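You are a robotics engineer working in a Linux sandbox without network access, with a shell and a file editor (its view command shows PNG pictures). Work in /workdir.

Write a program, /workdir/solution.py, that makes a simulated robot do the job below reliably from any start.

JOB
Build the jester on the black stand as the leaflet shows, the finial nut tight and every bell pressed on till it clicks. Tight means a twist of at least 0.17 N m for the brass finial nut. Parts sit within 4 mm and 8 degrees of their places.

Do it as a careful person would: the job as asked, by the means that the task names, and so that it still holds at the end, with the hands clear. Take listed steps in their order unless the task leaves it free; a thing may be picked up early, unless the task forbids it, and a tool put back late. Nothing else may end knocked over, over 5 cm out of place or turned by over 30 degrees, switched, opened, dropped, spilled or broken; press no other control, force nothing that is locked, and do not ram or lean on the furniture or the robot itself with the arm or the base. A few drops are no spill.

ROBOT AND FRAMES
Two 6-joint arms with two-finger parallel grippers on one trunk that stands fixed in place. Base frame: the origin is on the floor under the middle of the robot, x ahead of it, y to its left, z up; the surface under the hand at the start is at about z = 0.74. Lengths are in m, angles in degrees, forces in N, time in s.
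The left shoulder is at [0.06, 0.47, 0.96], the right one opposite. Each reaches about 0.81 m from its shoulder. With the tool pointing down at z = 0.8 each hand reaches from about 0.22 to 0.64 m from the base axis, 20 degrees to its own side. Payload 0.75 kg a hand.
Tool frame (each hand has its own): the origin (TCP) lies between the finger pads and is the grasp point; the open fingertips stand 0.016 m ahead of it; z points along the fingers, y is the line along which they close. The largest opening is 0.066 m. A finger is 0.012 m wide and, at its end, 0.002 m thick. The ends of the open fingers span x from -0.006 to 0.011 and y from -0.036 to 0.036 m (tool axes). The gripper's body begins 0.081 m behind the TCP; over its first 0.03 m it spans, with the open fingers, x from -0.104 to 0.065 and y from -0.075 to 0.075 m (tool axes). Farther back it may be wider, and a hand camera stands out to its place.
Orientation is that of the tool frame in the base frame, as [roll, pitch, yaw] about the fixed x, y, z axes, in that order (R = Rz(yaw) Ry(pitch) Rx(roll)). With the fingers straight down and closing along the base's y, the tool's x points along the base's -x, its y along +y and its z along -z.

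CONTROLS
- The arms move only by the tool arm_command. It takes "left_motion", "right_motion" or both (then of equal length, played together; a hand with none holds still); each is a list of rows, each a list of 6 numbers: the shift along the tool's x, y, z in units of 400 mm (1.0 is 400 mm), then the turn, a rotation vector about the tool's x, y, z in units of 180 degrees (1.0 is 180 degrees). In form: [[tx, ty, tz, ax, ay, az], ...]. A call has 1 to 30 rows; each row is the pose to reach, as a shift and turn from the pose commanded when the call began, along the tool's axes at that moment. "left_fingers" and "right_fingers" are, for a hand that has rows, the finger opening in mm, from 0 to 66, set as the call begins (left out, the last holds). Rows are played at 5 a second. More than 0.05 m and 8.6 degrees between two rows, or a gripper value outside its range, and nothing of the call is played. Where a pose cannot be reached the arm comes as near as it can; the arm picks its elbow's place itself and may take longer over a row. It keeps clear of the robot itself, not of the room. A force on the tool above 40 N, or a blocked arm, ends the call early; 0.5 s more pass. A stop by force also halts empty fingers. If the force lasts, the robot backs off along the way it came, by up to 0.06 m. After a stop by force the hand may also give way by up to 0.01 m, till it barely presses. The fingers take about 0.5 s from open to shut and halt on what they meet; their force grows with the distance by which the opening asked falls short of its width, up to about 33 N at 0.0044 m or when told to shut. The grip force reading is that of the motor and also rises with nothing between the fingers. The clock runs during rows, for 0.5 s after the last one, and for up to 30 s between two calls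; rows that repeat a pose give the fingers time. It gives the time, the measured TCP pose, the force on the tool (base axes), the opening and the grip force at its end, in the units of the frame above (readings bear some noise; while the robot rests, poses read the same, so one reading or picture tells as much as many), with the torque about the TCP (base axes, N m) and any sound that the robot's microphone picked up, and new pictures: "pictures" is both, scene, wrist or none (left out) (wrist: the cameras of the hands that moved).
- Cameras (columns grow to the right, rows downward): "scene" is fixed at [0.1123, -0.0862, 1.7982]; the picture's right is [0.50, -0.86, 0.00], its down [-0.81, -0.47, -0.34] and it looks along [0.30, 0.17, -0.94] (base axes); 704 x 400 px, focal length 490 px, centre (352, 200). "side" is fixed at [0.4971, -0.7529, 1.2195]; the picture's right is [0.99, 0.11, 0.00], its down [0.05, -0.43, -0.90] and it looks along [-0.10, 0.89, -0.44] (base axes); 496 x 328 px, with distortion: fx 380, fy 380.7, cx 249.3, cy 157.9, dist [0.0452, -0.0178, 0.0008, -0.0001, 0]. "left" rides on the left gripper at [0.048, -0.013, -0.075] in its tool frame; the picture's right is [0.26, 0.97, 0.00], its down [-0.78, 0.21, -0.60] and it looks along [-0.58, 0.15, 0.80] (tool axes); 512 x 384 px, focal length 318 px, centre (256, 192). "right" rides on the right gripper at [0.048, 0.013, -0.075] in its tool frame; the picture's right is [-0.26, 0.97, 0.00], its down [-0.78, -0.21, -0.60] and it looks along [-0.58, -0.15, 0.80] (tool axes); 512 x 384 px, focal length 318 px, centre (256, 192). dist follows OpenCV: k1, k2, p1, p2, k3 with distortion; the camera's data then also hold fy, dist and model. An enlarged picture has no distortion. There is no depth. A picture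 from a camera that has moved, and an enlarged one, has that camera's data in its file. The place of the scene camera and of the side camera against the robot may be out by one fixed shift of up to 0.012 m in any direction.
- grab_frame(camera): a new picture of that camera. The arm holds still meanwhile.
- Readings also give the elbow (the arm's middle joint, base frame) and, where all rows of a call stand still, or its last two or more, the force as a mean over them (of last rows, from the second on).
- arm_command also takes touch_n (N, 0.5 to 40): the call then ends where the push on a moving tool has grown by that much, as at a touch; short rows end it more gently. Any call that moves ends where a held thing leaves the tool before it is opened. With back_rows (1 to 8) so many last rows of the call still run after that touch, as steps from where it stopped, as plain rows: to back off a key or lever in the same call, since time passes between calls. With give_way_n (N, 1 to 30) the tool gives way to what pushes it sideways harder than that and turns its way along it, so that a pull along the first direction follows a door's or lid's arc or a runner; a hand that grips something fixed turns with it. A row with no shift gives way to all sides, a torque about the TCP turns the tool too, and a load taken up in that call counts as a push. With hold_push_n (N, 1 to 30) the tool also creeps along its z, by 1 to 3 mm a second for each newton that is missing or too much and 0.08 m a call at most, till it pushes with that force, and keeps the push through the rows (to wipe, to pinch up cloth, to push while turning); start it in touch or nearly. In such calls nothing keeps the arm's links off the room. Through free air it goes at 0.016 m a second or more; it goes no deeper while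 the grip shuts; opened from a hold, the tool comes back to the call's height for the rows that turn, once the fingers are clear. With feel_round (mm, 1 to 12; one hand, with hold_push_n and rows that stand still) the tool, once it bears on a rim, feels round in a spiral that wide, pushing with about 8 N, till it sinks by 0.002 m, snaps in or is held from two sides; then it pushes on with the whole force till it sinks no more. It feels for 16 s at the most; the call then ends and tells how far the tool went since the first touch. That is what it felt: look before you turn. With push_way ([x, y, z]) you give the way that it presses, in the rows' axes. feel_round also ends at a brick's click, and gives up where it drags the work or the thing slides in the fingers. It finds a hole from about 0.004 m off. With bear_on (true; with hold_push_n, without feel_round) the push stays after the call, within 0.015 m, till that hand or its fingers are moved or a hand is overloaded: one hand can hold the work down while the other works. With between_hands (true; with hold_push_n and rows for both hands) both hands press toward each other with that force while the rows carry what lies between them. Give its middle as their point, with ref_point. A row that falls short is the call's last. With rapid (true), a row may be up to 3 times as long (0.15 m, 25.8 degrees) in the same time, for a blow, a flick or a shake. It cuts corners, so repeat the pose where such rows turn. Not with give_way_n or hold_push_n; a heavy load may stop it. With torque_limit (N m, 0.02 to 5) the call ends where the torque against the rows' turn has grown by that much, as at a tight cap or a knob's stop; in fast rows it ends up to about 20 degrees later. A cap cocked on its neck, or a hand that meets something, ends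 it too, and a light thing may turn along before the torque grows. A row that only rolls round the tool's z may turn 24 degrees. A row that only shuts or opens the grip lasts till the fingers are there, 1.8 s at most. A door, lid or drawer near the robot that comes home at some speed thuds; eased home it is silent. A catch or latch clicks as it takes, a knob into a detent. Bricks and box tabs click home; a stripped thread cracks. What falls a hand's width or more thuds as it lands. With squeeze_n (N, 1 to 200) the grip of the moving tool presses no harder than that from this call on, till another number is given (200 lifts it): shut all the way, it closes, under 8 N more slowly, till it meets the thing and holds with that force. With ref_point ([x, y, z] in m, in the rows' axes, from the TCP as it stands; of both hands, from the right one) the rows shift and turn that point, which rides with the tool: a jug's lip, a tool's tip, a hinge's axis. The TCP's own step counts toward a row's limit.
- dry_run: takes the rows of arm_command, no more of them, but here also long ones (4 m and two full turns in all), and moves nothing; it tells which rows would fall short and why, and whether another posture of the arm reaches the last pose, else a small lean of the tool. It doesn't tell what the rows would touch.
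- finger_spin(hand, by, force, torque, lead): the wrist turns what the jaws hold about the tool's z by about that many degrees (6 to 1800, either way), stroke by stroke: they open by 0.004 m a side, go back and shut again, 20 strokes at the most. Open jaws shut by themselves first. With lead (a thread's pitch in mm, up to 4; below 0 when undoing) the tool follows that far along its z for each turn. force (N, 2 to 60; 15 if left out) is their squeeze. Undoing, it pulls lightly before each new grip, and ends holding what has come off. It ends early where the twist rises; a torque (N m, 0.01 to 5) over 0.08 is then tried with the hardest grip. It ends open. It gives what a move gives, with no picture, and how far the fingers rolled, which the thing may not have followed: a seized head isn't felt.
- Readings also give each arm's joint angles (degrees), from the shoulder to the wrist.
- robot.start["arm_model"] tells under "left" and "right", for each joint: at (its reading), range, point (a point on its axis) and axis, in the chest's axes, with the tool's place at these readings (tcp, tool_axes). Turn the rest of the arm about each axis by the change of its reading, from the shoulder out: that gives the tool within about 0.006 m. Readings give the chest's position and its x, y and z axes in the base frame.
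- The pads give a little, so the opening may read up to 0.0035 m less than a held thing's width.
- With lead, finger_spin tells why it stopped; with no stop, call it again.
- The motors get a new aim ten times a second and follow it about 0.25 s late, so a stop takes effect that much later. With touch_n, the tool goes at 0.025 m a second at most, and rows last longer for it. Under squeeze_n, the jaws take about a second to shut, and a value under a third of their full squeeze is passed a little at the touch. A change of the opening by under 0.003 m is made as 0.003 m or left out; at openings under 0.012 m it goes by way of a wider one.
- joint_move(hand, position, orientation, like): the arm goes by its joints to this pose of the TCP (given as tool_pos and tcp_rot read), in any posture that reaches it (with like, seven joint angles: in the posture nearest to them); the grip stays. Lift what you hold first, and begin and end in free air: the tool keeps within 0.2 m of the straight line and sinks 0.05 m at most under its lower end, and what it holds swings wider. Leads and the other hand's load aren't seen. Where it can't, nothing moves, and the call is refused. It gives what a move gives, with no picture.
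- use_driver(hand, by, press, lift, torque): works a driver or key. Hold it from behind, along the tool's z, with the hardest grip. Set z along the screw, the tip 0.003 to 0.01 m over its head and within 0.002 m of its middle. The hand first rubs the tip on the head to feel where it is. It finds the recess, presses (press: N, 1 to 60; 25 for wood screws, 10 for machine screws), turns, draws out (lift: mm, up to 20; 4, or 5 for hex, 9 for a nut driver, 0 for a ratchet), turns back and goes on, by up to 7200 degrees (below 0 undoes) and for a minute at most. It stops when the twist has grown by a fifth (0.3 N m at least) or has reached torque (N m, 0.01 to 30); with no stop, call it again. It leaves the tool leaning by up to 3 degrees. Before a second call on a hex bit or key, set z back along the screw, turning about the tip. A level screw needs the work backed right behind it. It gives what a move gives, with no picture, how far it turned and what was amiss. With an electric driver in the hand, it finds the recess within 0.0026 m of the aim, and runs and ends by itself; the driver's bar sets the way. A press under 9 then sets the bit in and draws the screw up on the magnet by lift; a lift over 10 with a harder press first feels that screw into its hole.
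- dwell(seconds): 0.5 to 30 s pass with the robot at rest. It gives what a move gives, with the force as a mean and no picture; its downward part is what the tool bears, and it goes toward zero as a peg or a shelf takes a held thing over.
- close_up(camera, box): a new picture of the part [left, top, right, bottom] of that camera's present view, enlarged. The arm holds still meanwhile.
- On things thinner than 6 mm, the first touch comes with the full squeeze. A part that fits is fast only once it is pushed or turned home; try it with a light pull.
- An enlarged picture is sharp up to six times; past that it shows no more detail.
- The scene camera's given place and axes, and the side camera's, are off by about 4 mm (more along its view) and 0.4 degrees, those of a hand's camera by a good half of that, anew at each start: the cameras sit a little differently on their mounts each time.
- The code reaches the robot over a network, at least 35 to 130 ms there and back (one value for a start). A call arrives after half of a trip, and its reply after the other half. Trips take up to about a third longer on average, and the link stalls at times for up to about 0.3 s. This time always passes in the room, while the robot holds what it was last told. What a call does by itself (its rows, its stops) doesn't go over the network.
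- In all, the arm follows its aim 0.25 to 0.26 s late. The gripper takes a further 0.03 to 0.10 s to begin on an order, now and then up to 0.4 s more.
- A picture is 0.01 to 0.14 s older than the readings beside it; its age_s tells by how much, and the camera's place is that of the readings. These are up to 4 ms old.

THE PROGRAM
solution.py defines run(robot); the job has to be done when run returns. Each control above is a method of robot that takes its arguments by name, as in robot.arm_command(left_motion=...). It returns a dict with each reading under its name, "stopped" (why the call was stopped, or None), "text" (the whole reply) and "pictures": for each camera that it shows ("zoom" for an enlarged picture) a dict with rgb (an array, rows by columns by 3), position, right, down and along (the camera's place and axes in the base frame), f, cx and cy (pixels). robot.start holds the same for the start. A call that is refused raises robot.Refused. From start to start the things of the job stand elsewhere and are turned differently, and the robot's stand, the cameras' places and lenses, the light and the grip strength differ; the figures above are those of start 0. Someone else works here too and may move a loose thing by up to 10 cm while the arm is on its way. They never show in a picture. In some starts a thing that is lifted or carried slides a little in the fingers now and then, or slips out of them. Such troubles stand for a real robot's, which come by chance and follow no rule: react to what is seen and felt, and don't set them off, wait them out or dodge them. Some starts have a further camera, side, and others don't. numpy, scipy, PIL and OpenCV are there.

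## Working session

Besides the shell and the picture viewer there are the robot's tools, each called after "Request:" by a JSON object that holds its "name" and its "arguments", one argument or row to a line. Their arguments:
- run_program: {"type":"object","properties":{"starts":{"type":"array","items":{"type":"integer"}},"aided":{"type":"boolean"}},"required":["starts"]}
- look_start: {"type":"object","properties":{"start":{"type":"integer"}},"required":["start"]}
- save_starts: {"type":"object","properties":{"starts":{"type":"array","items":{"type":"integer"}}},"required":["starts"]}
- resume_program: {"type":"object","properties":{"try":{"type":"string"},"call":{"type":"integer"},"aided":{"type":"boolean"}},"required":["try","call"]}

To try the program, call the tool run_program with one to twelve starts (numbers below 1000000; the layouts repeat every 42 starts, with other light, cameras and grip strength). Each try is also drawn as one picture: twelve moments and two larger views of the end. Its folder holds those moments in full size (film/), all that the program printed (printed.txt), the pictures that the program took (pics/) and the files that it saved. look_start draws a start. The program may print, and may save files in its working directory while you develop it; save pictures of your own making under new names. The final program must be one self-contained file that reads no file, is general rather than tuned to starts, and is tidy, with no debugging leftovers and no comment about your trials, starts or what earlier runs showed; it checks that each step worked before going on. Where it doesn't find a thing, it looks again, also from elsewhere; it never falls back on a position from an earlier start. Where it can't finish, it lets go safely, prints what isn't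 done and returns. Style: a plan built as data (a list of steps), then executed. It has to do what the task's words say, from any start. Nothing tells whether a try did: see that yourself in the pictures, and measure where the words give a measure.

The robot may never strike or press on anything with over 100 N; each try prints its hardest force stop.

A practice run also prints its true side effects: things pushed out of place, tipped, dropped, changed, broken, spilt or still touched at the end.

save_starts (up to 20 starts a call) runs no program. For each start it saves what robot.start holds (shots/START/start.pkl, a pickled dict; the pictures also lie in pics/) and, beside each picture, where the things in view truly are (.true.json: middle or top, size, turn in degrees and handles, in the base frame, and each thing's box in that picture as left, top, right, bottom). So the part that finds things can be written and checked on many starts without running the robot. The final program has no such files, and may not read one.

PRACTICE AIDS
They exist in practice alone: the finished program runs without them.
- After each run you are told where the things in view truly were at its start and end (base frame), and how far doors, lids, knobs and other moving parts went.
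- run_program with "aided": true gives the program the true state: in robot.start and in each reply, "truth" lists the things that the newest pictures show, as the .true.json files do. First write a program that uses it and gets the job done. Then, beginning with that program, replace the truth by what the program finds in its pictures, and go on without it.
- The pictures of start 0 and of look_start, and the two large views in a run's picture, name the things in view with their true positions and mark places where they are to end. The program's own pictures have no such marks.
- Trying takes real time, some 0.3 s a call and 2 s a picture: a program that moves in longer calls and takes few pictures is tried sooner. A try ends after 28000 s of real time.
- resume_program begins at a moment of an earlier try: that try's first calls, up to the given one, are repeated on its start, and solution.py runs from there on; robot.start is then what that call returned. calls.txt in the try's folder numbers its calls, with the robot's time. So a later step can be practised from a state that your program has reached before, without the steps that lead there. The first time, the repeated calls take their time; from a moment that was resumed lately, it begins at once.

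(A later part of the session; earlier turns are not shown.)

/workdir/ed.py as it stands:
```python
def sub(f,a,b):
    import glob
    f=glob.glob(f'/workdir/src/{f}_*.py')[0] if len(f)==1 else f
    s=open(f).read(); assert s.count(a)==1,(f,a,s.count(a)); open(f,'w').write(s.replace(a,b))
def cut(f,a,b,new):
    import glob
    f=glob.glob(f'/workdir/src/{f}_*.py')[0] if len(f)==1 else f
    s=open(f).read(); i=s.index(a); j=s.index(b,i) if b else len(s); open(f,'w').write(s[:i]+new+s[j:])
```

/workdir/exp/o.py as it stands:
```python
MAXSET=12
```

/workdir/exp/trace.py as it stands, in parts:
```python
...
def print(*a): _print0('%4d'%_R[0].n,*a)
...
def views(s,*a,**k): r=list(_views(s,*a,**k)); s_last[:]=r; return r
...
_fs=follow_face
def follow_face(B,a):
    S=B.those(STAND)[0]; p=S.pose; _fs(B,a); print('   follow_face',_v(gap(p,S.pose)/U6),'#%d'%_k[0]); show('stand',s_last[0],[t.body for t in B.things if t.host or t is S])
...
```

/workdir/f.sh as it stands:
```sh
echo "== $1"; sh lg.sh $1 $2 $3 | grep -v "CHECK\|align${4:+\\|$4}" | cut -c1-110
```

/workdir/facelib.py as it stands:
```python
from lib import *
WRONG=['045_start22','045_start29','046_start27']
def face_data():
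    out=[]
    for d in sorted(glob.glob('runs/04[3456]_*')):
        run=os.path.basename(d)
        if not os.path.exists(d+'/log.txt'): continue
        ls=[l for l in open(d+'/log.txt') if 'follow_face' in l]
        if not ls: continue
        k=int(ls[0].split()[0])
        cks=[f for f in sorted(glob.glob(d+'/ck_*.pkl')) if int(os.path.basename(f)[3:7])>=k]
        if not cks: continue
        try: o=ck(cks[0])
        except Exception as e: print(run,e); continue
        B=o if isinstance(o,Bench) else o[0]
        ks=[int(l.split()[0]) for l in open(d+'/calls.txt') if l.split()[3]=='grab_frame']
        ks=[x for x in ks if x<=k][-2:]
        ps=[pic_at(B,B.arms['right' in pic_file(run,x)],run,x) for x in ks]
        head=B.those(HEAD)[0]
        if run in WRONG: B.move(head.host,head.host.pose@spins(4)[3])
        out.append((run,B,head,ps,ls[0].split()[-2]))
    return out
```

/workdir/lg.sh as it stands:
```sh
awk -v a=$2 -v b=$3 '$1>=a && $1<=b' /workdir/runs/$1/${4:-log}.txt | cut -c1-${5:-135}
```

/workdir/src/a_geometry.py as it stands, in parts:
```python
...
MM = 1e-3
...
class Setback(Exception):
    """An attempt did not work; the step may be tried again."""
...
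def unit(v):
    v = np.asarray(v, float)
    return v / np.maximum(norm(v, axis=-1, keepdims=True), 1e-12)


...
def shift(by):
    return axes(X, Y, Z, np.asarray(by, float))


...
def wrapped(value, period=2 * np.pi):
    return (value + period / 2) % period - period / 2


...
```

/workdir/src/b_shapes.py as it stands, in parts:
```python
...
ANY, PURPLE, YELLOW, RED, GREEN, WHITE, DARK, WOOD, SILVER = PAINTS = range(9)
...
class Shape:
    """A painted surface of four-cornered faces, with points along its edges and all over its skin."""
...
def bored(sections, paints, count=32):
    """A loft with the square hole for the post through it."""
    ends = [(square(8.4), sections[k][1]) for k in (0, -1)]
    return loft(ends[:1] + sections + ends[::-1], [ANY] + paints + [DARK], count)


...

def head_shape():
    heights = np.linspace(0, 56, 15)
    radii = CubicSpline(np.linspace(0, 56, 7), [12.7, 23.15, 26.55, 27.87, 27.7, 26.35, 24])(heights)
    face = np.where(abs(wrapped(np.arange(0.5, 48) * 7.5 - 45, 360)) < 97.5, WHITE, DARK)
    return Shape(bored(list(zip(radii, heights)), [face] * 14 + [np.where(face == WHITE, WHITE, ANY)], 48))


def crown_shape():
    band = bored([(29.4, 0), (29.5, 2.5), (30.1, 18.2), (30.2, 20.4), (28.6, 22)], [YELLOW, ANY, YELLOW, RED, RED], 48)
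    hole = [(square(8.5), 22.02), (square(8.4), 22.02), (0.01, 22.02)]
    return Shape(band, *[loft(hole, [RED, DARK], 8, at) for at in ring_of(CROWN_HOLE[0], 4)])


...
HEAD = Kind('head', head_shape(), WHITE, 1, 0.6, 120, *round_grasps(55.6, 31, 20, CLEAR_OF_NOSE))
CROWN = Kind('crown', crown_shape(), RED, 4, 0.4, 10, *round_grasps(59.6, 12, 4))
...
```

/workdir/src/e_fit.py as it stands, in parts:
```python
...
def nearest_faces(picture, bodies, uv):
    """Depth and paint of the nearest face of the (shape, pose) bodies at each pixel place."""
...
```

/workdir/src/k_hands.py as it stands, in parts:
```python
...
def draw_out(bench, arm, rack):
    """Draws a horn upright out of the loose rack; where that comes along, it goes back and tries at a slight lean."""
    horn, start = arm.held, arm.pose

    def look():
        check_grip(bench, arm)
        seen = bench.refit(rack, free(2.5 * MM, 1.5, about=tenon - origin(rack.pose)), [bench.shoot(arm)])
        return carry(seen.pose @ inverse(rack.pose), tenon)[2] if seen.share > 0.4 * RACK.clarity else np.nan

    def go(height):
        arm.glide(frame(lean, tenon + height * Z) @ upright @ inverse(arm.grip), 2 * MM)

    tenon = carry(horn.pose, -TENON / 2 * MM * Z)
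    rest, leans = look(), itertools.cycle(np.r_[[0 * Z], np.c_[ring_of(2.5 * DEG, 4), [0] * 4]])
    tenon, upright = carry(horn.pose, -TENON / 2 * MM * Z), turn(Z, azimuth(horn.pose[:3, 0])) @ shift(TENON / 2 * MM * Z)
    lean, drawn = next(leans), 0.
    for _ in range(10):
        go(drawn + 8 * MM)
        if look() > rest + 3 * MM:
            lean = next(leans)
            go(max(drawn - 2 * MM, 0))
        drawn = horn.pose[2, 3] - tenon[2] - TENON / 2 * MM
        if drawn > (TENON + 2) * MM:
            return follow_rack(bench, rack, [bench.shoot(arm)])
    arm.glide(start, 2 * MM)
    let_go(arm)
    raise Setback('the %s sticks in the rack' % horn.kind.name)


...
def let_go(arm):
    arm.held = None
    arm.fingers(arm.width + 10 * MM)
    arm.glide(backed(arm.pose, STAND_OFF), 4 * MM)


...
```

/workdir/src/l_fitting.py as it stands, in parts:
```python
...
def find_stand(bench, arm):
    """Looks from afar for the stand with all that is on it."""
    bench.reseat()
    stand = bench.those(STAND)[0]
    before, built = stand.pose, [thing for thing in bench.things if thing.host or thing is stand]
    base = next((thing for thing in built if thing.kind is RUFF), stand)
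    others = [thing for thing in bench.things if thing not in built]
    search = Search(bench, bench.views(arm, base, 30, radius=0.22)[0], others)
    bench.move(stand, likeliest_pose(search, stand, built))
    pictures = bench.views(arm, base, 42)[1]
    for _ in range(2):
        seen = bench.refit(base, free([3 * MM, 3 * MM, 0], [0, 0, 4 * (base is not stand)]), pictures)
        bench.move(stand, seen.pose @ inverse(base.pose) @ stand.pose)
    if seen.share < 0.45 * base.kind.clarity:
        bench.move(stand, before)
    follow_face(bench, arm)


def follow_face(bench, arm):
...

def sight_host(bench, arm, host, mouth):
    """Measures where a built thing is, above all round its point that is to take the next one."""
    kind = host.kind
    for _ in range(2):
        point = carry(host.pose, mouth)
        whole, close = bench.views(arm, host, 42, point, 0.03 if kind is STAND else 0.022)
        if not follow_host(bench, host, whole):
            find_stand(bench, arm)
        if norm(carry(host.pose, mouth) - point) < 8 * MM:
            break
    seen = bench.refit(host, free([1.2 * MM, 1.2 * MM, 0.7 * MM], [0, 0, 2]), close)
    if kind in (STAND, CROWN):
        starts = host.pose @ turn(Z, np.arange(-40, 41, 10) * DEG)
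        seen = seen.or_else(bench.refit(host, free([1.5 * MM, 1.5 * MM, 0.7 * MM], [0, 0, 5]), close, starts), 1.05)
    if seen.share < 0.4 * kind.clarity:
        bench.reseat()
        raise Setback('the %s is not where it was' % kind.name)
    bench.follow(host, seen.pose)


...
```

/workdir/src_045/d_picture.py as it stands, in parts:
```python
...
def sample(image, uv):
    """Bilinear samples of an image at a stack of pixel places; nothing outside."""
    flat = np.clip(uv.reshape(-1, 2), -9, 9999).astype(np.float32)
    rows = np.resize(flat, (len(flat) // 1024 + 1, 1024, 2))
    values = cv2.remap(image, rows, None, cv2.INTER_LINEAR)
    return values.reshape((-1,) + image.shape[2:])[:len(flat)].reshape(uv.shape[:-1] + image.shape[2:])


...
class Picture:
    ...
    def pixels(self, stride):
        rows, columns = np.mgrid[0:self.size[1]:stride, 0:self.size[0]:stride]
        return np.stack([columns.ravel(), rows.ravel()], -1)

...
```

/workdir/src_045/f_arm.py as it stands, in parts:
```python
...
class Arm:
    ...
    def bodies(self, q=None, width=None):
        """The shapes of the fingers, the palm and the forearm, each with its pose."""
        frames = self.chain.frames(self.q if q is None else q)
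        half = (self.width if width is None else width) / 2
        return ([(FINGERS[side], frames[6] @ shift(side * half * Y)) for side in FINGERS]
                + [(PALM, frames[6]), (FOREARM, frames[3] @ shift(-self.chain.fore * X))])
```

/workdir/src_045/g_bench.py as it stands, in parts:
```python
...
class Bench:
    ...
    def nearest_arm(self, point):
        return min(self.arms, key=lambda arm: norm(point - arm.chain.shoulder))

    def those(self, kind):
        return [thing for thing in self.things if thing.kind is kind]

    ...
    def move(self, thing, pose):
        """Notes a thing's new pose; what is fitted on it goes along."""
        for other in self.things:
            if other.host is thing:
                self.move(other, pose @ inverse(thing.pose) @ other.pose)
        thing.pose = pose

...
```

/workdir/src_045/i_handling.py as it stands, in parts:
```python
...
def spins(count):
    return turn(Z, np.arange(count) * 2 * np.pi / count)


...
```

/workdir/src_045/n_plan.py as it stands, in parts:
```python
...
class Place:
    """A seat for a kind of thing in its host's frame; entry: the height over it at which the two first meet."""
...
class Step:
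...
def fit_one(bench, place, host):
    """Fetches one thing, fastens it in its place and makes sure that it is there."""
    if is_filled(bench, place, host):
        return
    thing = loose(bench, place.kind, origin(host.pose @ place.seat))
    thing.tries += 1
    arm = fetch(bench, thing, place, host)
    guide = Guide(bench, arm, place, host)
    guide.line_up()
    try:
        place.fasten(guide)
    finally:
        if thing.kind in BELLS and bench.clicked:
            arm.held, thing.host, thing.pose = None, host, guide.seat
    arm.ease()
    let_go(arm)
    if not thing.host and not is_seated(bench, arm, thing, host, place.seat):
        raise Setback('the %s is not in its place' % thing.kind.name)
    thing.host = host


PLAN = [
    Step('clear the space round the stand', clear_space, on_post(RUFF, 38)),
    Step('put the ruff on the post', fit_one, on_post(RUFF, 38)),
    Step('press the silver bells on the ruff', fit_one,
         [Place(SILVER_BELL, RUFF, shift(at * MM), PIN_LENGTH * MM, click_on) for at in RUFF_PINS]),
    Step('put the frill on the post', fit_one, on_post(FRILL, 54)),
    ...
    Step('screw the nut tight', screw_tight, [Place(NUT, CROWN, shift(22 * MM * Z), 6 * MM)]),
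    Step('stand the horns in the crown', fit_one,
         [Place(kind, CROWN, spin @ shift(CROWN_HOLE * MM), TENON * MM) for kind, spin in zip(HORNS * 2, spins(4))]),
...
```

View /workdir/v/a.png

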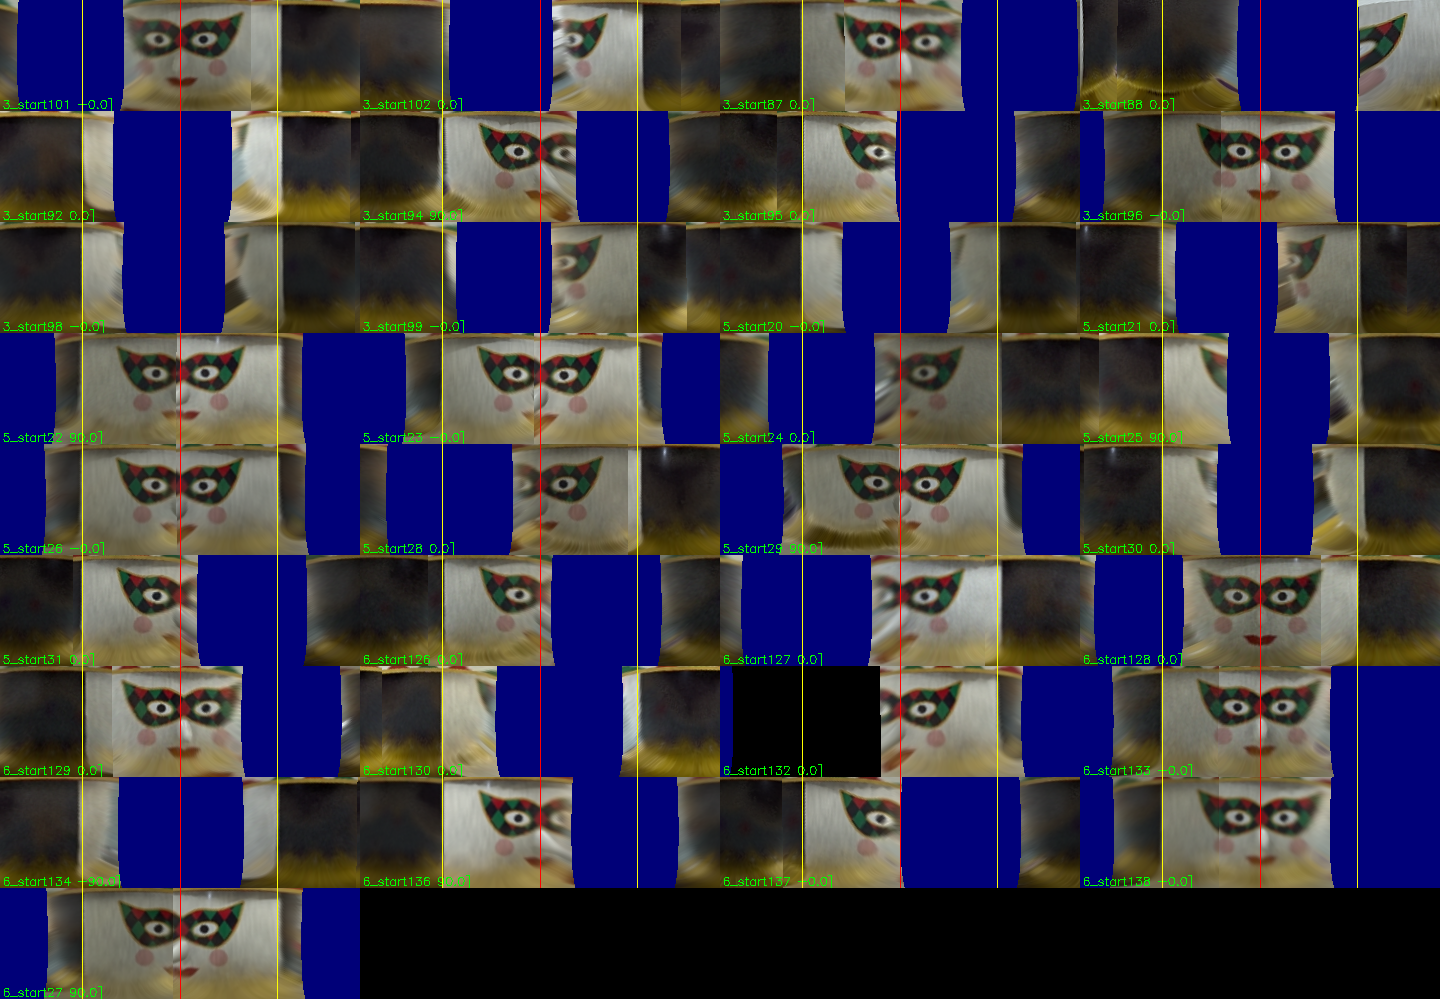

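```bash
cd /workdir && cat > q43.py <<'EOF'
from facelib import *
def hs(masked):
    heights = np.linspace(0, 56, 15)
    radii = CubicSpline(np.linspace(0, 56, 7), [12.7, 23.15, 26.55, 27.87, 27.7, 26.35, 24])(heights)
    aside = abs(wrapped(np.arange(0.5, 48) * 7.5 - 45, 360))
    face = np.where(aside < 97.5, WHITE, DARK)
    rows=[np.where((aside < 52.5) & masked & (28 <= h < 44), DARK, face) for h in heights[:-1]]
    return Shape(bored(list(zip(radii, heights)), rows + [np.where(face == WHITE, WHITE, ANY)], 48))
M=hs(True)
for run,B,head,ps,ch in face_data():
    s=''
    for shape in (HEAD.shape,M):
        lights, whites = [], []
        for picture in ps:
            uv = picture.pixels(4)
            faces = np.array([nearest_faces(picture, [(shape, pose)], uv) for pose in head.pose @ spins(4)])
            seen = faces[0, 0] < nearest_faces(picture, B.bodies(head) + picture.hands, uv)[0]
            lights.extend(sample(picture.rgb, uv).min(1)[seen])
            whites.extend(faces[:, 1, seen].T == WHITE)
            if shape is M: s+=' n%d'%seen.sum()
        lights=np.array(lights); whites=np.array(whites)*1.
        s+=' %s'%((lights-lights.mean())@whites/len(lights)).round(0)
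        if shape is M:
            L=np.log(lights+10)
            s+=' %s'%(unit(L-L.mean())@unit((whites-whites.mean(0)).T).T).round(2)
    print(run,ch,s)
EOF
python3 q43.py
```

```text
043_start101 -0.0]  [14. -1. -9.  0.] n344 n345 [18. -3. -6. -0.] [ 0.75 -0.15 -0.34  0.07]
043_start102 0.0]  [ 18.   7. -12.  -9.] n401 n405 [18.  2. -6. -9.] [ 0.77  0.06 -0.29 -0.36]
043_start87 0.0]  [ 15.   2. -12.  -1.] n406 n291 [ 17.   2. -10.  -1.] [ 0.77  0.14 -0.49 -0.08]
043_start88 0.0]  [ -5.  20.   3. -18.] n523 n556 [ -5.  20.   2. -12.] [-0.19  0.7   0.03 -0.4 ]
043_start92 0.0]  [16.  5. -7. -6.] n342 n359 [16. -1. -3. -7.] [ 0.78 -0.07 -0.2  -0.25]
043_start94 90.0]  [ 17.  -3. -12.   1.] n329 n330 [19. -3. -6. -2.] [ 0.77 -0.11 -0.31 -0.11]
043_start95 0.0]  [ 18.  -6. -13.   3.] n371 n344 [18. -6. -8. -2.] [ 0.79 -0.3  -0.33 -0.09]
043_start96 -0.0]  [ 7.  3. -6. -2.] n358 n338 [12.  3. -5.  0.] [ 0.66  0.1  -0.31  0.03]
043_start98 -0.0]  [14. -1. -7.  0.] n364 n342 [14. -3. -3. -3.] [ 0.83 -0.14 -0.2  -0.16]
043_start99 -0.0]  [ 15.   7. -11.  -9.] n418 n332 [15.  3. -7. -8.] [ 0.8   0.19 -0.39 -0.49]
045_start20 -0.0]  [13. -1. -6.  0.] n349 n341 [13. -3. -3. -2.] [ 0.84 -0.14 -0.23 -0.13]
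045_start21 0.0]  [13.  5. -8. -7.] n413 n405 [12.  2. -4. -6.] [ 0.8   0.15 -0.27 -0.42]
045_start22 90.0]  [ 2.  5.  0. -5.] n338 n403 [10.  3.  0. -3.] [ 0.58  0.14  0.04 -0.07]
045_start23 -0.0]  [ 5.  3. -2. -3.] n335 n335 [14.  2. -2. -1.] [ 0.66  0.1  -0.08 -0.01]
045_start24 0.0]  [11. -0. -7. -1.] n343 n333 [11. -2. -4. -1.] [ 0.78 -0.13 -0.37 -0.02]
045_start25 90.0]  [ 17.  -7. -10.   6.] n340 n345 [17. -7. -6.  1.] [ 0.84 -0.34 -0.3   0.06]
045_start26 -0.0]  [ 4.  1. -1. -1.] n356 n336 [11.  1. -1. -0.] [ 0.66  0.05 -0.05  0.02]
045_start28 0.0]  [15. -0. -8. -1.] n369 n401 [17. -3. -5. -1.] [ 0.78 -0.1  -0.26  0.02]
045_start29 90.0]  [ 1.  4.  1. -4.] n289 n339 [11.  3.  1. -3.] [ 0.56  0.1   0.08 -0.08]
045_start30 0.0]  [15. -1. -8.  0.] n369 n400 [15. -3. -4. -2.] [ 0.81 -0.14 -0.23 -0.11]
045_start31 0.0]  [ 18.  -4. -12.   2.] n368 n345 [19. -4. -7. -2.] [ 0.8  -0.17 -0.35 -0.1 ]
046_start126 0.0]  [ 17.  -4. -13.   2.] n365 n339 [17. -4. -8. -1.] [ 0.81 -0.23 -0.38 -0.08]
046_start127 0.0]  [ 20.  -1. -12.  -0.] n340 n370 [23. -5. -7. -0.] [ 0.78 -0.16 -0.3   0.03]
046_start128 0.0]  [13. -2. -9.  2.] n410 n342 [17. -3. -6.  1.] [ 0.75 -0.15 -0.38  0.14]
046_start129 0.0]  [ 16.   3. -14.  -3.] n351 n342 [ 19.   3. -11.  -3.] [ 0.77  0.19 -0.49 -0.16]
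046_start130 0.0]  [13. -6. -6.  5.] n354 n306 [13. -6. -2. -1.] [ 0.76 -0.34 -0.19  0.01]
046_start132 0.0]  [ 3. -1.  1.  0.] n337 n0 [15. -2.  1.  0.] [ 0.66 -0.02  0.07  0.  ]
046_start133 -0.0]  [ 5.  0. -3. -0.] n296 n334 [13.  0. -3.  1.] [ 0.69  0.   -0.18  0.06]
046_start134 -90.0]  [11. -2. -4.  1.] n336 n411 [11. -4. -1. -1.] [ 0.78 -0.28 -0.15 -0.01]
046_start136 90.0]  [ 21.  -2. -15.   1.] n360 n394 [23. -2. -9. -2.] [ 0.82 -0.05 -0.37 -0.09]
046_start137 -0.0]  [ 18.  -5. -13.   3.] n368 n344 [18. -5. -8. -2.] [ 0.79 -0.28 -0.37 -0.1 ]
046_start138 -0.0]  [ 4.  2. -3. -1.] n298 n342 [12.  2. -3.  1.] [ 0.64  0.06 -0.2   0.04]
046_start27 90.0]  [ 3.  4.  0. -3.] n367 n404 [11.  2.  0. -2.] [ 0.63  0.07  0.03 -0.04]
```

```bash
cd /workdir && cat ed.py; for r in 043_start88 043_start94 045_start25 046_start134 046_start136; do echo == $r; grep "look 1\|look [0-9]\|follow_face\|inspect head\|find_stand" runs/$r/log.txt | awk '{ if ($2=="look") printf "%s/%s ", $9, $11; else print "\n"$0 }'; echo; done; ls runs/043_start88 | grep ck_ | tr '\n' ' '; grep -n "SLIT_BELLS" src/*.py
```

```text
def sub(f,a,b):
    import glob
    f=glob.glob(f'/workdir/src/{f}_*.py')[0] if len(f)==1 else f
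    s=open(f).read(); assert s.count(a)==1,(f,a,s.count(a)); open(f,'w').write(s.replace(a,b))
def cut(f,a,b,new):
    import glob
    f=glob.glob(f'/workdir/src/{f}_*.py')[0] if len(f)==1 else f
    s=open(f).read(); i=s.index(a); j=s.index(b,i) if b else len(s); open(f,'w').write(s[:i]+new+s[j:])
== 043_start88

 541    inspect head 0.62 [317.3 195.7 776.9] moved 0.9 tilt 1 #90

 668    inspect head 0.57 [422.4 -88.2 843.8] moved 13.7 tilt 0 #104

 676   find_stand

 692    find_stand ruff 0.50 [-2.7 -3.1 0.0 0.0 -0.0 0.9] #106

 692    find_stand ruff 0.54 [0.0 -0.0 0.0 -0.0 0.0 0.0] #107

 692    follow_face [0.0 0.0 0.0 -0.0 -0.0 0.0] #108
0.1/-39.3 0.1/-39.4 0.1/-39.5 0.0/-39.5 -0.0/-39.5 -0.0/-39.5 0.0/-39.5 0.0/-39.5 0.0/-39.5 -0.1/-39.5 0.1/-39.6 -0.0/-39.5 0.0/-39.6 0.0/-39.6 0.0/-39.7 2.1/-41.7 0.1/-41.9 
1156    follow_face [0.0 0.0 0.0 -0.0 -0.0 0.0] #181

== 043_start94

 856    inspect head 0.58 [322.2 396.0 776.8] moved 0.3 tilt 0 #143
-0.0/101.0 0.1/100.9 0.0/100.9 -0.0/101.0 0.0/100.9 0.4/100.5 0.1/100.4 0.1/100.4 0.0/100.4 0.2/100.1 -0.0/100.2 -0.0/100.2 0.0/100.2 0.0/100.1 -0.1/100.3 1.5/98.7 1.3/97.4 1.5/95.9 
1338    follow_face [0.0 0.0 0.0 0.0 0.0 90.0] #218

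== 045_start25

 500    inspect head 0.60 [480.4 423.0 776.7] moved 0.5 tilt 1 #89
-0.0/171.4 0.0/171.4 0.0/171.3 0.8/170.5 1.0/169.6 -0.1/169.7 0.0/169.7 2.2/167.5 -0.0/167.5 0.0/167.5 -0.0/167.5 0.0/167.4 0.8/166.7 0.1/166.6 -0.0/166.7 0.8/165.9 4.8/161.1 0.3/160.8 
1093    follow_face [0.0 0.0 0.0 -0.0 -0.0 90.0] #170

== 046_start134

 525    inspect head 0.56 [341.8 285.7 777.1] moved 0.8 tilt 1 #103
0.1/108.8 -0.8/109.6 2.1/107.5 -0.8/108.3 0.0/108.2 1.2/107.0 -0.6/107.6 0.1/107.5 1.5/105.9 0.7/105.2 -0.4/105.6 -0.5/106.1 0.5/105.6 -1.7/107.3 0.0/107.2 -0.4/107.7 0.1/107.6 0.0/107.5 0.7/106.9 1.9/105.0 -0.0/105.0 
1037    follow_face [0.0 0.0 0.0 -0.0 -0.0 -90.0] #189

== 046_start136

 465    inspect head 0.57 [314.7 411.0 776.8] moved 0.3 tilt 0 #85
0.0/91.6 -0.3/91.9 0.0/91.8 0.5/91.3 0.0/91.3 0.0/91.3 0.0/91.3 -0.0/91.3 0.0/91.3 -0.0/91.3 0.0/91.3 -0.0/91.3 0.0/91.2 2.1/89.1 0.0/89.1 0.3/88.8 3.3/85.5 1.9/83.6 0.5/83.2 
 953    follow_face [0.0 0.0 0.0 0.0 -0.0 90.0] #165

ck_0061.pkl ck_0061.pkl.t ck_0129.pkl ck_0129.pkl.t ck_0190.pkl ck_0190.pkl.t ck_0267.pkl ck_0267.pkl.t ck_0341.pkl ck_0341.pkl.t ck_0456.pkl ck_0456.pkl.t ck_0533.pkl ck_0533.pkl.t ck_0644s.pkl ck_0761.pkl ck_0761.pkl.t ck_0826.pkl ck_0826.pkl.t ck_0897.pkl ck_0897.pkl.t ck_1157.pkl ck_1157.pkl.t ck_1239.pkl ck_1239.pkl.t ck_1335.pkl ck_1335.pkl.t ck_1505.pkl ck_1505.pkl.t ck_1572.pkl ck_1572.pkl.t ck_1639.pkl ck_1639.pkl.t ck_1698.pkl ck_1698.pkl.t ck_1889.pkl ck_1889.pkl.t ck_1952.pkl ck_1952.pkl.t src/b_shapes.py:315:SLIT_BELLS = {SILVER_BELL: bell_shape(9.5, 12.15, SILVER, (0, 90)), GOLD_BELL: bell_shape(8.5, 11.3, YELLOW, (0, 90))}
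src/k_hands.py:79:    seen = bench.refit(thing, freedom, pictures, poses[:1], SLIT_BELLS.get(kind))
src/k_hands.py:81:        other = bench.refit(thing, freedom * (1 if kind in BELLS else 3), pictures, poses, SLIT_BELLS.get(kind))
src/l_fitting.py:109:    seen = bench.refit(thing, free([2 * MM, 2 * MM, 0], 0, picture.pose), [picture], shape=SLIT_BELLS.get(thing.kind))
```

```bash
cd /workdir && cp -r src src_046 && cat > e1.py <<'EOF'
from ed import *
cut('b','def head_shape','def crown_shape','''def head_shape(masked=False):
    heights, aside = np.linspace(0, 56, 15), abs(wrapped(np.arange(0.5, 48) * 7.5 - 45, 360))
    radii = CubicSpline(np.linspace(0, 56, 7), [12.7, 23.15, 26.55, 27.87, 27.7, 26.35, 24])(heights)
    face = np.where(aside < 97.5, WHITE, DARK)
    paints = [np.where(aside < 52.5 * (masked and 28 <= height < 44), DARK, face) for height in heights[:-1]]
    return Shape(bored(list(zip(radii, heights)), paints + [np.where(face == WHITE, WHITE, ANY)], 48))


''')
sub('b','SLIT_BELLS = {','MASKED_HEAD = head_shape(masked=True)\nSLIT_BELLS = {')
cut('l','def follow_face','def sight_host','''def follow_face(bench, arm, head):
    """Settles by the light and dark of the fitted head which of its four ways the stand is turned."""
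    lights, whites = [], []
    for picture in bench.views(arm, head, 45, radius=0.07)[0]:
        uv = picture.pixels(4)
        faces = np.array([nearest_faces(picture, [(MASKED_HEAD, pose)], uv) for pose in head.pose @ spins(4)])
        seen = faces[0, 0] < nearest_faces(picture, bench.bodies(head) + picture.hands, uv)[0]
        lights.extend(np.log(sample(picture.rgb, uv).min(1)[seen] + 10))
        whites.extend(faces[:, 1, seen].T == WHITE)
    likeness = unit((whites - np.mean(whites, 0)).T) @ unit(lights - np.mean(lights)) if lights else np.zeros(4)
    if likeness.max() < 0.35:
        raise Setback('the face cannot be made out')
    bench.move(head.host, head.host.pose @ spins(4)[likeness.argmax()])


''')
sub('l','''        bench.move(stand, before)
    follow_face(bench, arm)
''','''        bench.move(stand, before)
    for head in set(built) & set(bench.those(HEAD)):
        follow_face(bench, arm, head)
''')
sub('m','''    let_go(arm)
    follow_face(bench, arm)
''','''    let_go(arm)
''')
sub('n','''        raise Setback('the %s is not in its place' % thing.kind.name)
    thing.host = host
''','''        raise Setback('the %s is not in its place' % thing.kind.name)
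    thing.host, thing.seat = host, place.seat


def read_face(bench, place, head):
    """Sees which way the face looks, as the horns' colours go by that."""
    arm = bench.nearest_arm(head.middle)
    find_stand(bench, arm) if bench.setbacks else follow_face(bench, arm, head)
''')
sub('n','''    Step('stand the horns''','''    Step('see which way the face looks', read_face, [Place(CROWN, HEAD, shift(56 * MM * Z), 0)]),
    Step('stand the horns''')
EOF
python3 e1.py; grep -n "class Thing" -B2 -A22 src/*.py; grep -n "def unit" -A3 src/a_geometry.py; grep -n "follow_face" exp/*.py; grep -n "def carry_out\|def fit_one" -A12 exp/trace.py exp/o.py
```

```text
src/b_shapes.py-243-
src/b_shapes.py-244-@dataclass(eq=False)
src/b_shapes.py:245:class Thing:
src/b_shapes.py-246-    """host: the thing on which it has been fitted; seat: its due pose on that; lay: its pose when last picked up."""
src/b_shapes.py-247-    kind: Kind
src/b_shapes.py-248-    pose: np.ndarray
src/b_shapes.py-249-    host: 'Thing' = None
src/b_shapes.py-250-    seat: np.ndarray = None
src/b_shapes.py-251-    lay: np.ndarray = None
src/b_shapes.py-252-    tries: int = 0
src/b_shapes.py-253-
src/b_shapes.py-254-    @property
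src/b_shapes.py-255-    def body(self):
src/b_shapes.py-256-        return self.kind.shape, self.pose
src/b_shapes.py-257-
src/b_shapes.py-258-    @property
src/b_shapes.py-259-    def middle(self):
src/b_shapes.py-260-        return carry(self.pose, self.kind.shape.middle)
src/b_shapes.py-261-
src/b_shapes.py-262-
src/b_shapes.py-263-def round_grasps(width, height, floor, headings=range(0, 360, 15), lean_cost=2.5):
src/b_shapes.py-264-    """Grasps across a round body at a height, the fingertips staying above the floor (mm); then those from the side."""
src/b_shapes.py-265-    steep = np.array([62, 80, 100, 125, 150])
src/b_shapes.py-266-    heading, pitch = lattice(headings, np.r_[np.arange(-52.5, 53, 7.5), steep, -steep]).T * DEG
src/b_shapes.py-267-    from_above = abs(pitch) < 1
34:def unit(v):
35-    v = np.asarray(v, float)
36-    return v / np.maximum(norm(v, axis=-1, keepdims=True), 1e-12)
37-
exp/trace.py:38:_fs=follow_face
exp/trace.py:39:def follow_face(B,a):
exp/trace.py:40:    S=B.those(STAND)[0]; p=S.pose; _fs(B,a); print('   follow_face',_v(gap(p,S.pose)/U6),'#%d'%_k[0]); show('stand',s_last[0],[t.body for t in B.things if t.host or t is S])
exp/trace.py:79:def fit_one(B,place,host):
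exp/trace.py-80-    if any(t.host and t.kind is place.kind and norm(origin(t.pose-host.pose@place.seat))<.01 for t in B.things): return
exp/trace.py-81-    if STOP and place.kind.name.endswith(STOP): raise Halt
exp/trace.py-82-    print('FIT',place.kind.name,'t %.0f real %.0f'%(B.arms[0].reply['t'],time.time()-_t0)); _fo(B,place,host); B.arms[0].fingers(None,1); save(B,B.robot,place.kind.name)
exp/trace.py-83-_st=screw_tight
exp/trace.py-84-def screw_tight(B,place,host):
exp/trace.py-85-    if not getattr(B,'tight',0): print('SCREW t %.0f real %.0f'%(B.arms[0].reply['t'],time.time()-_t0)); _st(B,place,host); B.tight=1; B.arms[0].fingers(None,1); save(B,B.robot,'tight')
exp/trace.py-86-for _s in PLAN: _s.action=globals()[_s.action.__name__]
exp/trace.py-87-def _yaw(n): return ([t['yaw'] for t in _R[0].truth if n in t['name']]+[np.nan])[0]
exp/trace.py-88-_tl=Turner.look
exp/trace.py-89-def _look(s):
exp/trace.py-90-    sh=s.bench.shoot; ps=[]; s.bench.shoot=lambda *x: ps.append(sh(*x)) or ps[-1]
exp/trace.py-91-    try: h,t=_tl(s)
```

```bash
cd /workdir && sh f.sh 046_start128 1131 1480 'align\|take_bear\|sight_host\|follow_host' | cut -c1-170 | grep -v "press\|glide\|settle" | tail -75
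```

```text
1172    grip1 0.65 [1.0 0.5 -0.5 -1.0 1.7 -2.9] w 16.7 #209
1172   hand_over
1175    grip1 0.64 [0.5 0.2 -0.7 0.7 1.0 0.2] w 16.7 #210
1175   take left green horn cost 0.4 w 13/22 lean 49 tilt 49 [22.1 0.0 37.9]
1181    glance_at green horn 0.75 [-1.5 2.4 1.2 2.6 -1.6 0.1] #211
1186    glance_at green horn 0.72 [-1.7 2.3 0.9 3.5 -0.9 0.9] #212
1188    shut w 13.0 [1.4 -0.0 0.6]
1191    grip1 0.64 [0.0 -0.1 2.1 2.8 -0.3 -1.7] w 13.0 #213
1198    grip1 0.66 [-0.6 0.0 0.4 -0.6 1.6 0.3] w 13.0 #214
1209    grip3 0.51 [1.0 -0.1 -0.7 -1.0 -2.1 0.1] w 13.0 #215
1209    bearings [1.9 -1.1 29.2] slip 2 vantages 2
1214    sink [0.2 -0.2 23.0] -> [-0.3 -0.3 0.6] True F [2.3 -2.3 4.3] lean 41
1215    sink [-0.3 -0.3 0.6] -> [-1.3 0.6 0.4] True F [-0.1 0.2 -3.1] lean 41
1232    is_seated green horn 0.59 [-0.3 0.2 1.0 1.6 0.7 0.4] #219
1233 FIT red horn t 2292 real 2352
1243    follow_rack rack 0.74 [-0.4 0.1 0.0 0.0 0.0 -0.2] #220
1243    inspect red horn 0.59 [656.0 -114.7 756.6] moved 0.6 tilt 90 #221
1243   relay
1243   take right red horn cost 3.6 w 17/25 lean 30 tilt 25 [-2.0 -3.2 8.6]
1248    glance_at red horn 0.63 [0.2 -0.1 -0.1 0.3 0.2 -0.2] #222
1255    glance_at red horn 0.60 [0.1 -0.1 -0.1 0.3 0.3 -0.1] #223
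1257    shut w 16.7 [0.1 0.0 -1.0]
1260    grip1 0.67 [1.8 -0.6 -0.3 -10.0 -5.5 14.9] w 16.2 #224
1260   set_down
1275    inspect red horn 0.65 [395.9 -76.0 756.1] moved 1.9 tilt 90 #225
1285   take right red horn cost 0.6 w 17/27 lean 2 tilt 1 [2.1 1.0 16.5]
1292    glance_at red horn 0.66 [0.0 -0.1 0.4 -0.2 -0.2 0.0] #229
1298    glance_at red horn 0.65 [-0.2 -0.2 0.3 -0.2 -0.3 0.0] #230
1300    shut w 16.5 [0.5 -0.0 0.2]
1303    grip1 0.59 [-0.2 0.6 0.0 -0.3 -0.4 3.1] w 16.5 #231
1303   hand_over
1306    grip1 0.58 [0.0 0.0 0.0 -0.2 0.0 0.0] w 16.5 #232
1306   take left red horn cost 0.5 w 13/22 lean 75 tilt 71 [21.9 -0.2 37.9]
1311    glance_at red horn 0.58 [0.5 0.9 0.9 -0.2 -0.4 0.5] #233
1316    glance_at red horn 0.62 [0.2 0.3 0.7 0.2 -0.2 0.4] #234
1318    shut w 13.2 [-1.1 -0.0 -0.8]
1321    grip1 0.56 [0.3 0.0 1.8 -0.8 -0.8 -2.3] w 13.2 #235
1330    grip1 0.60 [0.3 0.0 -0.3 -0.0 0.9 0.1] w 13.2 #236
1342    grip3 0.58 [0.2 -0.0 -0.2 -0.3 -0.4 -0.0] w 13.2 #237
1342    bearings [-0.1 -0.4 30.2] slip 1 vantages 2
1349    sink [-0.2 0.1 22.3] -> [0.2 -0.2 1.2] True F [3.0 -2.7 4.6] lean 31
1350    sink [0.2 -0.2 1.2] -> [0.3 -0.2 1.0] True F [5.2 -5.9 1.9] lean 31
1367    is_seated red horn 0.56 [-0.7 0.3 1.2 -1.1 0.2 -0.1] #241
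1368 FIT red horn t 2580 real 2577
1386    inspect red horn 0.63 [684.5 -71.7 754.5] moved 22.0 tilt 108 #242
1386   relay
1386 Setback: neither hand can get hold of the red horn
1386   free_hands
1390 FIT red horn t 2617 real 2606
1398    inspect red horn 0.61 [684.6 -71.6 754.4] moved 0.1 tilt 108 #243
1398   relay
1398 Setback: neither hand can get hold of the red horn
1398   free_hands
1402 FIT red horn t 2638 real 2623
1410    inspect red horn 0.59 [684.7 -71.6 754.5] moved 0.2 tilt 108 #244
1410   relay
1410   take right red horn cost 14.5 w 8/19 lean 48 tilt 30 [4.3 0.7 -13.7]
1415    glance_at red horn 0.61 [-0.0 -0.6 -0.1 0.1 0.0 0.0] #245
1421    glance_at red horn 0.67 [0.4 -0.5 -0.1 -0.0 -0.1 0.1] #246
1422 Setback: the fingers do not get round the red horn
1422   free_hands
1428 FIT red horn t 2681 real 2657
1438    inspect red horn 0.59 [684.6 -71.8 754.2] moved 0.4 tilt 108 #247
1438   relay
1438   take right red horn cost 15.1 w 8/19 lean 55 tilt 21 [4.0 0.2 -15.0]
1443    glance_at red horn 0.51 [-0.2 -0.3 0.2 -0.4 0.0 -0.3] #248
1447    glance_at red horn 0.47 [0.0 -0.2 -0.0 -0.4 0.3 0.1] #249
1449 Setback: the fingers missed the red horn
1449   free_hands
1455 FIT red horn t 2728 real 2687
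1474    inspect red horn 0.61 [688.9 -72.0 747.3] moved 8.1 tilt 90 #250
1474   relay
1474 Setback: neither hand can get hold of the red horn
1474   free_hands
1478 FIT red horn t 2776 real 2721
```

```bash
cd /workdir && python3 - <<'EOF'
from ed import *
sub('exp/trace.py','def follow_face(B,a):','def follow_face(B,a,h):')
sub('exp/trace.py','_fs(B,a);','_fs(B,a,h);')
EOF
python3 xs.py 046_start128 3 1 203 204 220 221 242 245 246 249 250; sh f.sh 046_start128 1131 1172 | cut -c1-170; cat src/k_hands.py
```

```text
== 046_start128
1131    follow_face [0.0 0.0 0.0 0.0 -0.0 0.0] #202
1132 Done: screw the nut tight
1132 FIT green horn t 2085 real 2189
1142    inspect green horn 0.58 [557.9 -424.2 747.1] moved 4.7 tilt 90 #203
1153    follow_host crown 0.36 [-0.1 -0.4 -0.4 -0.3 0.4 -0.1] #204
1153    sight_host crown 0.57 [-0.1 0.2 0.2 0.0 0.0 -0.1] #205
1153    sight_host crown 0.57 [-0.1 0.2 0.2 0.0 -0.0 -0.1] #206
1153   take right green horn cost 0.6 w 17/27 lean 2 tilt 1 [2.1 -1.0 16.5]
1160    glance_at green horn 0.63 [0.3 0.0 -0.0 -0.1 -0.1 0.1] #207
1167    glance_at green horn 0.63 [0.0 0.3 -0.2 -0.3 0.1 -0.0] #208
1169    shut w 16.7 [-0.0 0.0 -0.3]
1172    grip1 0.65 [1.0 0.5 -0.5 -1.0 1.7 -2.9] w 16.7 #209
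1172   hand_over


# ---------------------------------------------------------------- taking, passing and setting down

PINCH = FINGERTIP - 4 * MM * Z
EXACT = 0.05 * MM


def glance_at(bench, arm, thing, least):
    """The pose of a thing before the fingers, if so much of it shows where it is supposed."""
    kind = thing.kind
    picture = bench.shoot(arm, thing.middle, kind.shape.radius + 8 * MM)
    metres, degrees = (1.5 * MM, 2.5) if bench.other(arm).held else ([1.5 * MM, 1.5 * MM, 0.3 * MM], [0.7, 0.7, 1.5])
    seen = bench.refit(thing, free(metres, degrees, about=thing.middle - origin(thing.pose)), [picture])
    if seen.share < least * kind.clarity:
        raise Setback('the %s has moved' % kind.name)
    return seen.pose


def reach_for(bench, arm, thing, grasp):
    """Brings the fingers to a thing, looking on the way whether it is still there; returns its pose."""
    bench.make_way_for(arm)
    arm.fingers(grasp.opening)
    bench.travel(arm, arm.chain.joints(backed(thing.pose @ grasp.frame, STAND_OFF)))
    bench.sight_grid(arm)
    pose = glance_at(bench, arm, thing, 0.33 if bench.setbacks else 0.45)
    tool = pose @ grasp.frame
    arm.glide(backed(tool, 0.03))
    arm.settle(backed(tool, 0.02), tool[:3, 2], within=0.6 * MM)
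    glance_at(bench, arm, thing, 0.25 / (1 + bench.setbacks))
    arm.glide(tool, 3 * MM)
    if norm(carry(arm.pose, FINGERTIP) - carry(tool, FINGERTIP)) > 4 * MM:
        raise Setback('the fingers do not get round the %s' % thing.kind.name)
    return pose


def close_on(bench, arm, thing, grasp, squeeze=200):
    pose = reach_for(bench, arm, thing, grasp)
    arm.fingers(0, 7, squeeze_n=squeeze)
    if arm.width < 0.8 * grasp.width - 3 * MM:
        raise Setback('the fingers missed the %s' % thing.kind.name)
    grip = inverse(arm.pose) @ pose
    arm.held, arm.grip = thing, shift(-carry(grip @ grasp.frame, PINCH)[1] * Y) @ grip


def slit_poses(arm, picture):
    """For places along the fingers, the pose of the held bell that lays the slits in its top on dark lines."""
    bell, pose = arm.held.kind, arm.pose @ arm.grip
    centre, radius = carry(pose, bell.shape.middle), bell.grasps.width[0] / 2
    sight = origin(picture.pose) - centre
    pixels = MM * picture.focal / norm(sight)
    light = np.log(cv2.GaussianBlur(picture.rgb.mean(2), (0, 0), 0.15 * pixels) + 8)
    disc = cv2.getStructuringElement(cv2.MORPH_ELLIPSE, (2 * int(0.9 * pixels) + 1,) * 2)
    lines = cv2.GaussianBlur(ramp(cv2.morphologyEx(light, cv2.MORPH_BLACKHAT, disc), 0.15, 0.6), (0, 0), 0.25 * pixels)
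    pitch, roll, yaw = lattice(range(-150, 151, 5), range(-24, 25, 6), range(-42, 43, 6)).T * DEG
    turns = turn(arm.pose[:3, 1], pitch) @ turn(arm.pose[:3, 0], roll) @ frame(rotvec_of(pose)) @ turn(Z, yaw)
    spokes = swing(turns, swing(tool_axes(*lattice(range(0, 360, 90), range(4, 56, 7)).T * DEG), -Z))
    facing = ramp(spokes @ unit(sight), 0.2, 0.5)
    for middle in centre + np.outer(np.r_[0:-13:-1.5, 1.5, 3] * MM, arm.pose[:3, 2]):
        marks = dot(sample(lines, picture.project(middle + radius * spokes)) - 0.2, facing) + np.cos(pitch) - roll ** 2
        yield shift(middle) @ turns[marks.argmax()] @ shift(-bell.shape.middle)


def slipped_poses(arm):
    """The held thing's supposed pose, and those after the turns and slides that it may make between the fingers."""
    wide = arm.held.kind.lean > 90
    turns = lattice([0, -20, 20], [0, -20, 20, -40, 40], [0, -22, 22]) if wide else np.outer([0, -12, 12], Y)
    slides = shift(np.outer(np.arange(6, 31, 6) * MM, -Z))
    return np.r_[arm.pose @ frame(turns * DEG, PINCH) @ shift(-PINCH), slides @ arm.pose] @ arm.grip


def fit_grip(bench, arm, pictures):
    """Finds out from pictures how the held thing sits in the fingers."""
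    thing, kind = arm.held, arm.held.kind
    if arm.is_empty:
        raise Setback('the %s has left the fingers' % kind.name)
    poses = list(slit_poses(arm, pictures[0])) if kind in BELLS else slipped_poses(arm)
    freedom = free([MM, 0.4 * MM, MM], [2, 3, 2], arm.pose, swing(arm.pose, PINCH - origin(arm.grip)))
    seen = bench.refit(thing, freedom, pictures, poses[:1], SLIT_BELLS.get(kind))
    if kind in BELLS or seen.share < 0.9 * kind.clarity:
        other = bench.refit(thing, freedom * (1 if kind in BELLS else 3), pictures, poses, SLIT_BELLS.get(kind))
        seen = seen.or_else(other, 1.25)
    if seen.share < 0.45 * kind.clarity:
        raise Setback('the %s is not made out in the fingers' % kind.name)
    thing.pose, arm.grip = seen.pose, inverse(arm.pose) @ seen.pose


def check_grip(bench, arm):
    """Looks at the held thing; returns the picture."""
    picture = bench.shoot(arm, arm.held.middle, min(arm.held.kind.shape.radius + 12 * MM, 0.055))
    picture.slack = EXACT
    fit_grip(bench, arm, [picture])
    return picture


def draw_out(bench, arm, rack):
    """Draws a horn upright out of the loose rack; where that comes along, it goes back and tries at a slight lean."""
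    horn, start = arm.held, arm.pose

    def look():
        check_grip(bench, arm)
        seen = bench.refit(rack, free(2.5 * MM, 1.5, about=tenon - origin(rack.pose)), [bench.shoot(arm)])
        return carry(seen.pose @ inverse(rack.pose), tenon)[2] if seen.share > 0.4 * RACK.clarity else np.nan

    def go(height):
        arm.glide(frame(lean, tenon + height * Z) @ upright @ inverse(arm.grip), 2 * MM)

    tenon = carry(horn.pose, -TENON / 2 * MM * Z)
    rest, leans = look(), itertools.cycle(np.r_[[0 * Z], np.c_[ring_of(2.5 * DEG, 4), [0] * 4]])
    tenon, upright = carry(horn.pose, -TENON / 2 * MM * Z), turn(Z, azimuth(horn.pose[:3, 0])) @ shift(TENON / 2 * MM * Z)
    lean, drawn = next(leans), 0.
    for _ in range(10):
        go(drawn + 8 * MM)
        if look() > rest + 3 * MM:
            lean = next(leans)
            go(max(drawn - 2 * MM, 0))
        drawn = horn.pose[2, 3] - tenon[2] - TENON / 2 * MM
        if drawn > (TENON + 2) * MM:
            return follow_rack(bench, rack, [bench.shoot(arm)])
    arm.glide(start, 2 * MM)
    let_go(arm)
    raise Setback('the %s sticks in the rack' % horn.kind.name)


def lift_off(bench, arm):
    """Takes the held thing straight up till it is free."""
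    thing, end = arm.held, shift(lift_for(bench, arm.held) * Z) @ arm.pose
    for rack in bench.those(RACK) * (thing.kind in HORNS):
        if (abs(carry(inverse(rack.pose) @ thing.pose, -TENON * MM * Z)) < [0.015, 0.1, 0.02]).all():
            draw_out(bench, arm, rack)
    arm.glide(end)


def pick_up(bench, arm, thing, grasp, squeeze=200):
    thing.lay = thing.pose
    close_on(bench, arm, thing, grasp, squeeze)
    lift_off(bench, arm)
    arm.fingers(0, 2, squeeze_n=200)
    check_grip(bench, arm)
    if (carry(arm.grip @ grasp.frame, PINCH) - PINCH)[2] > 10 * MM:
        arm.slide(carry((thing.lay - thing.pose) @ grasp.frame, PINCH) * Z, 2 * MM)
        let_go(arm)
        raise Setback('the %s slides out of the fingers' % thing.kind.name)


def lift_for(bench, thing):
    """How far a thing has to go straight up to be free."""
    post = carry(bench.those(STAND)[0].pose, POST_TOP * MM * Z) - origin(thing.pose)
    return max(LIFT, post[2] + 0.015) if norm(post[:2]) < 10 * MM else LIFT


def let_go(arm):
    arm.held = None
    arm.fingers(arm.width + 10 * MM)
    arm.glide(backed(arm.pose, STAND_OFF), 4 * MM)


def set_down(bench, arm, puts=None):
    """Sets the held thing down where it will be easy to take again, for these puts if any are given."""
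    thing = arm.held
    for poses in resting_poses(bench, arm, [arm, puts.arm] if puts and thing.kind not in HORNS else bench.arms):
        holds = Holds(bench, arm, thing, present_grasp(arm), poses, LIFT)
        if holds.best(0)[0] < np.inf:
            holds.strains += puts.handiness(bench, thing, poses)[:, None] if puts else 0
            pose = holds.best(0)[1]
            tool = pose @ inverse(arm.grip)
            with contextlib.suppress(NoWay):
                bench.make_way_for(arm)
                bench.travel(arm, arm.chain.joints(shift(LIFT * Z) @ tool))
                arm.settle(shift(8 * MM * Z) @ tool, -Z, within=1.5 * MM)
                arm.glide(shift(-1.5 * MM * Z) @ tool, 2 * MM)
                return let_go(arm)
    raise Setback('there is no way to set the %s down' % thing.kind.name)


def hand_over(bench, giver, puts):
    thing, taker = giver.held, puts.arm
    cost, pose, grasp = Meeting(bench, thing, present_grasp(giver), puts).best(0)
    if cost == np.inf:
        raise Setback('the %s cannot be passed on as it is held' % thing.kind.name)
    bench.travel(giver, giver.chain.joints(pose @ inverse(giver.grip)))
    check_grip(bench, giver)
    close_on(bench, taker, thing, grasp)
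    let_go(giver)
    check_grip(bench, taker)
    bench.park(giver)


def easiest_pick(bench, thing):
    """The cost, the grasp and the arm for just getting hold of a thing, be it awkwardly."""
    return cheapest((*best_grasp(Holds(bench, arm, thing, grasps, thing.pose, lift_for(bench, thing))), arm)
                    for arm in bench.arms for grasps in (thing.kind.grasps, thing.kind.makeshifts))


def relay(bench, thing, puts=None):
    """Moves a thing to a handier place on the mat."""
    cost, grasp, arm = easiest_pick(bench, thing)
    if cost == np.inf:
        raise Setback('neither hand can get hold of the %s' % thing.kind.name)
    pick_up(bench, arm, thing, grasp, 12)
    set_down(bench, arm, puts)


def fetch(bench, thing, place, host):
    """Gets a thing into a hand that can seat it, by way of the other hand or the mat if need be; returns that arm."""
    kind = thing.kind
    for detour in DETOUR * np.array([1, 3, 20, 20]):
        inspect(bench, thing)
        picks = {arm: Holds(bench, arm, thing, kind.grasps, thing.pose, lift_for(bench, thing)) for arm in bench.arms}
        puts = {arm: place.holds(bench, arm, thing, kind.grasps, host) for arm in bench.arms}
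        put_cost, _, fitter = cheapest((*best_grasp(puts[arm]), arm) for arm in bench.arms)
        if put_cost == np.inf:
            raise Setback('neither hand can bring the %s to its place' % kind.name)
        ways = [(*best_grasp(picks[arm], puts[arm]), arm, arm) for arm in bench.arms]
        if kind in HORNS and cheapest(ways)[0] > DETOUR:
            ways += [(*best_grasp(picks[giver], Meeting(bench, thing, kind.grasps, puts[taker]), patience=50), giver, taker)
                     for giver, taker in itertools.permutations(bench.arms) if picks[giver].costs.min() < np.inf]
        cost, grasp, picker, arm = cheapest(ways)
        if cost < DETOUR or cost < easiest_pick(bench, thing)[0] + put_cost + detour:
            sight_host(bench, arm, host, place.mouth)
            pick_up(bench, picker, thing, grasp)
            if picker is not arm:
                hand_over(bench, picker, puts[arm])
            return arm
        relay(bench, thing, puts[fitter])
    raise Setback('the %s does not come to lie handily' % kind.name)
```

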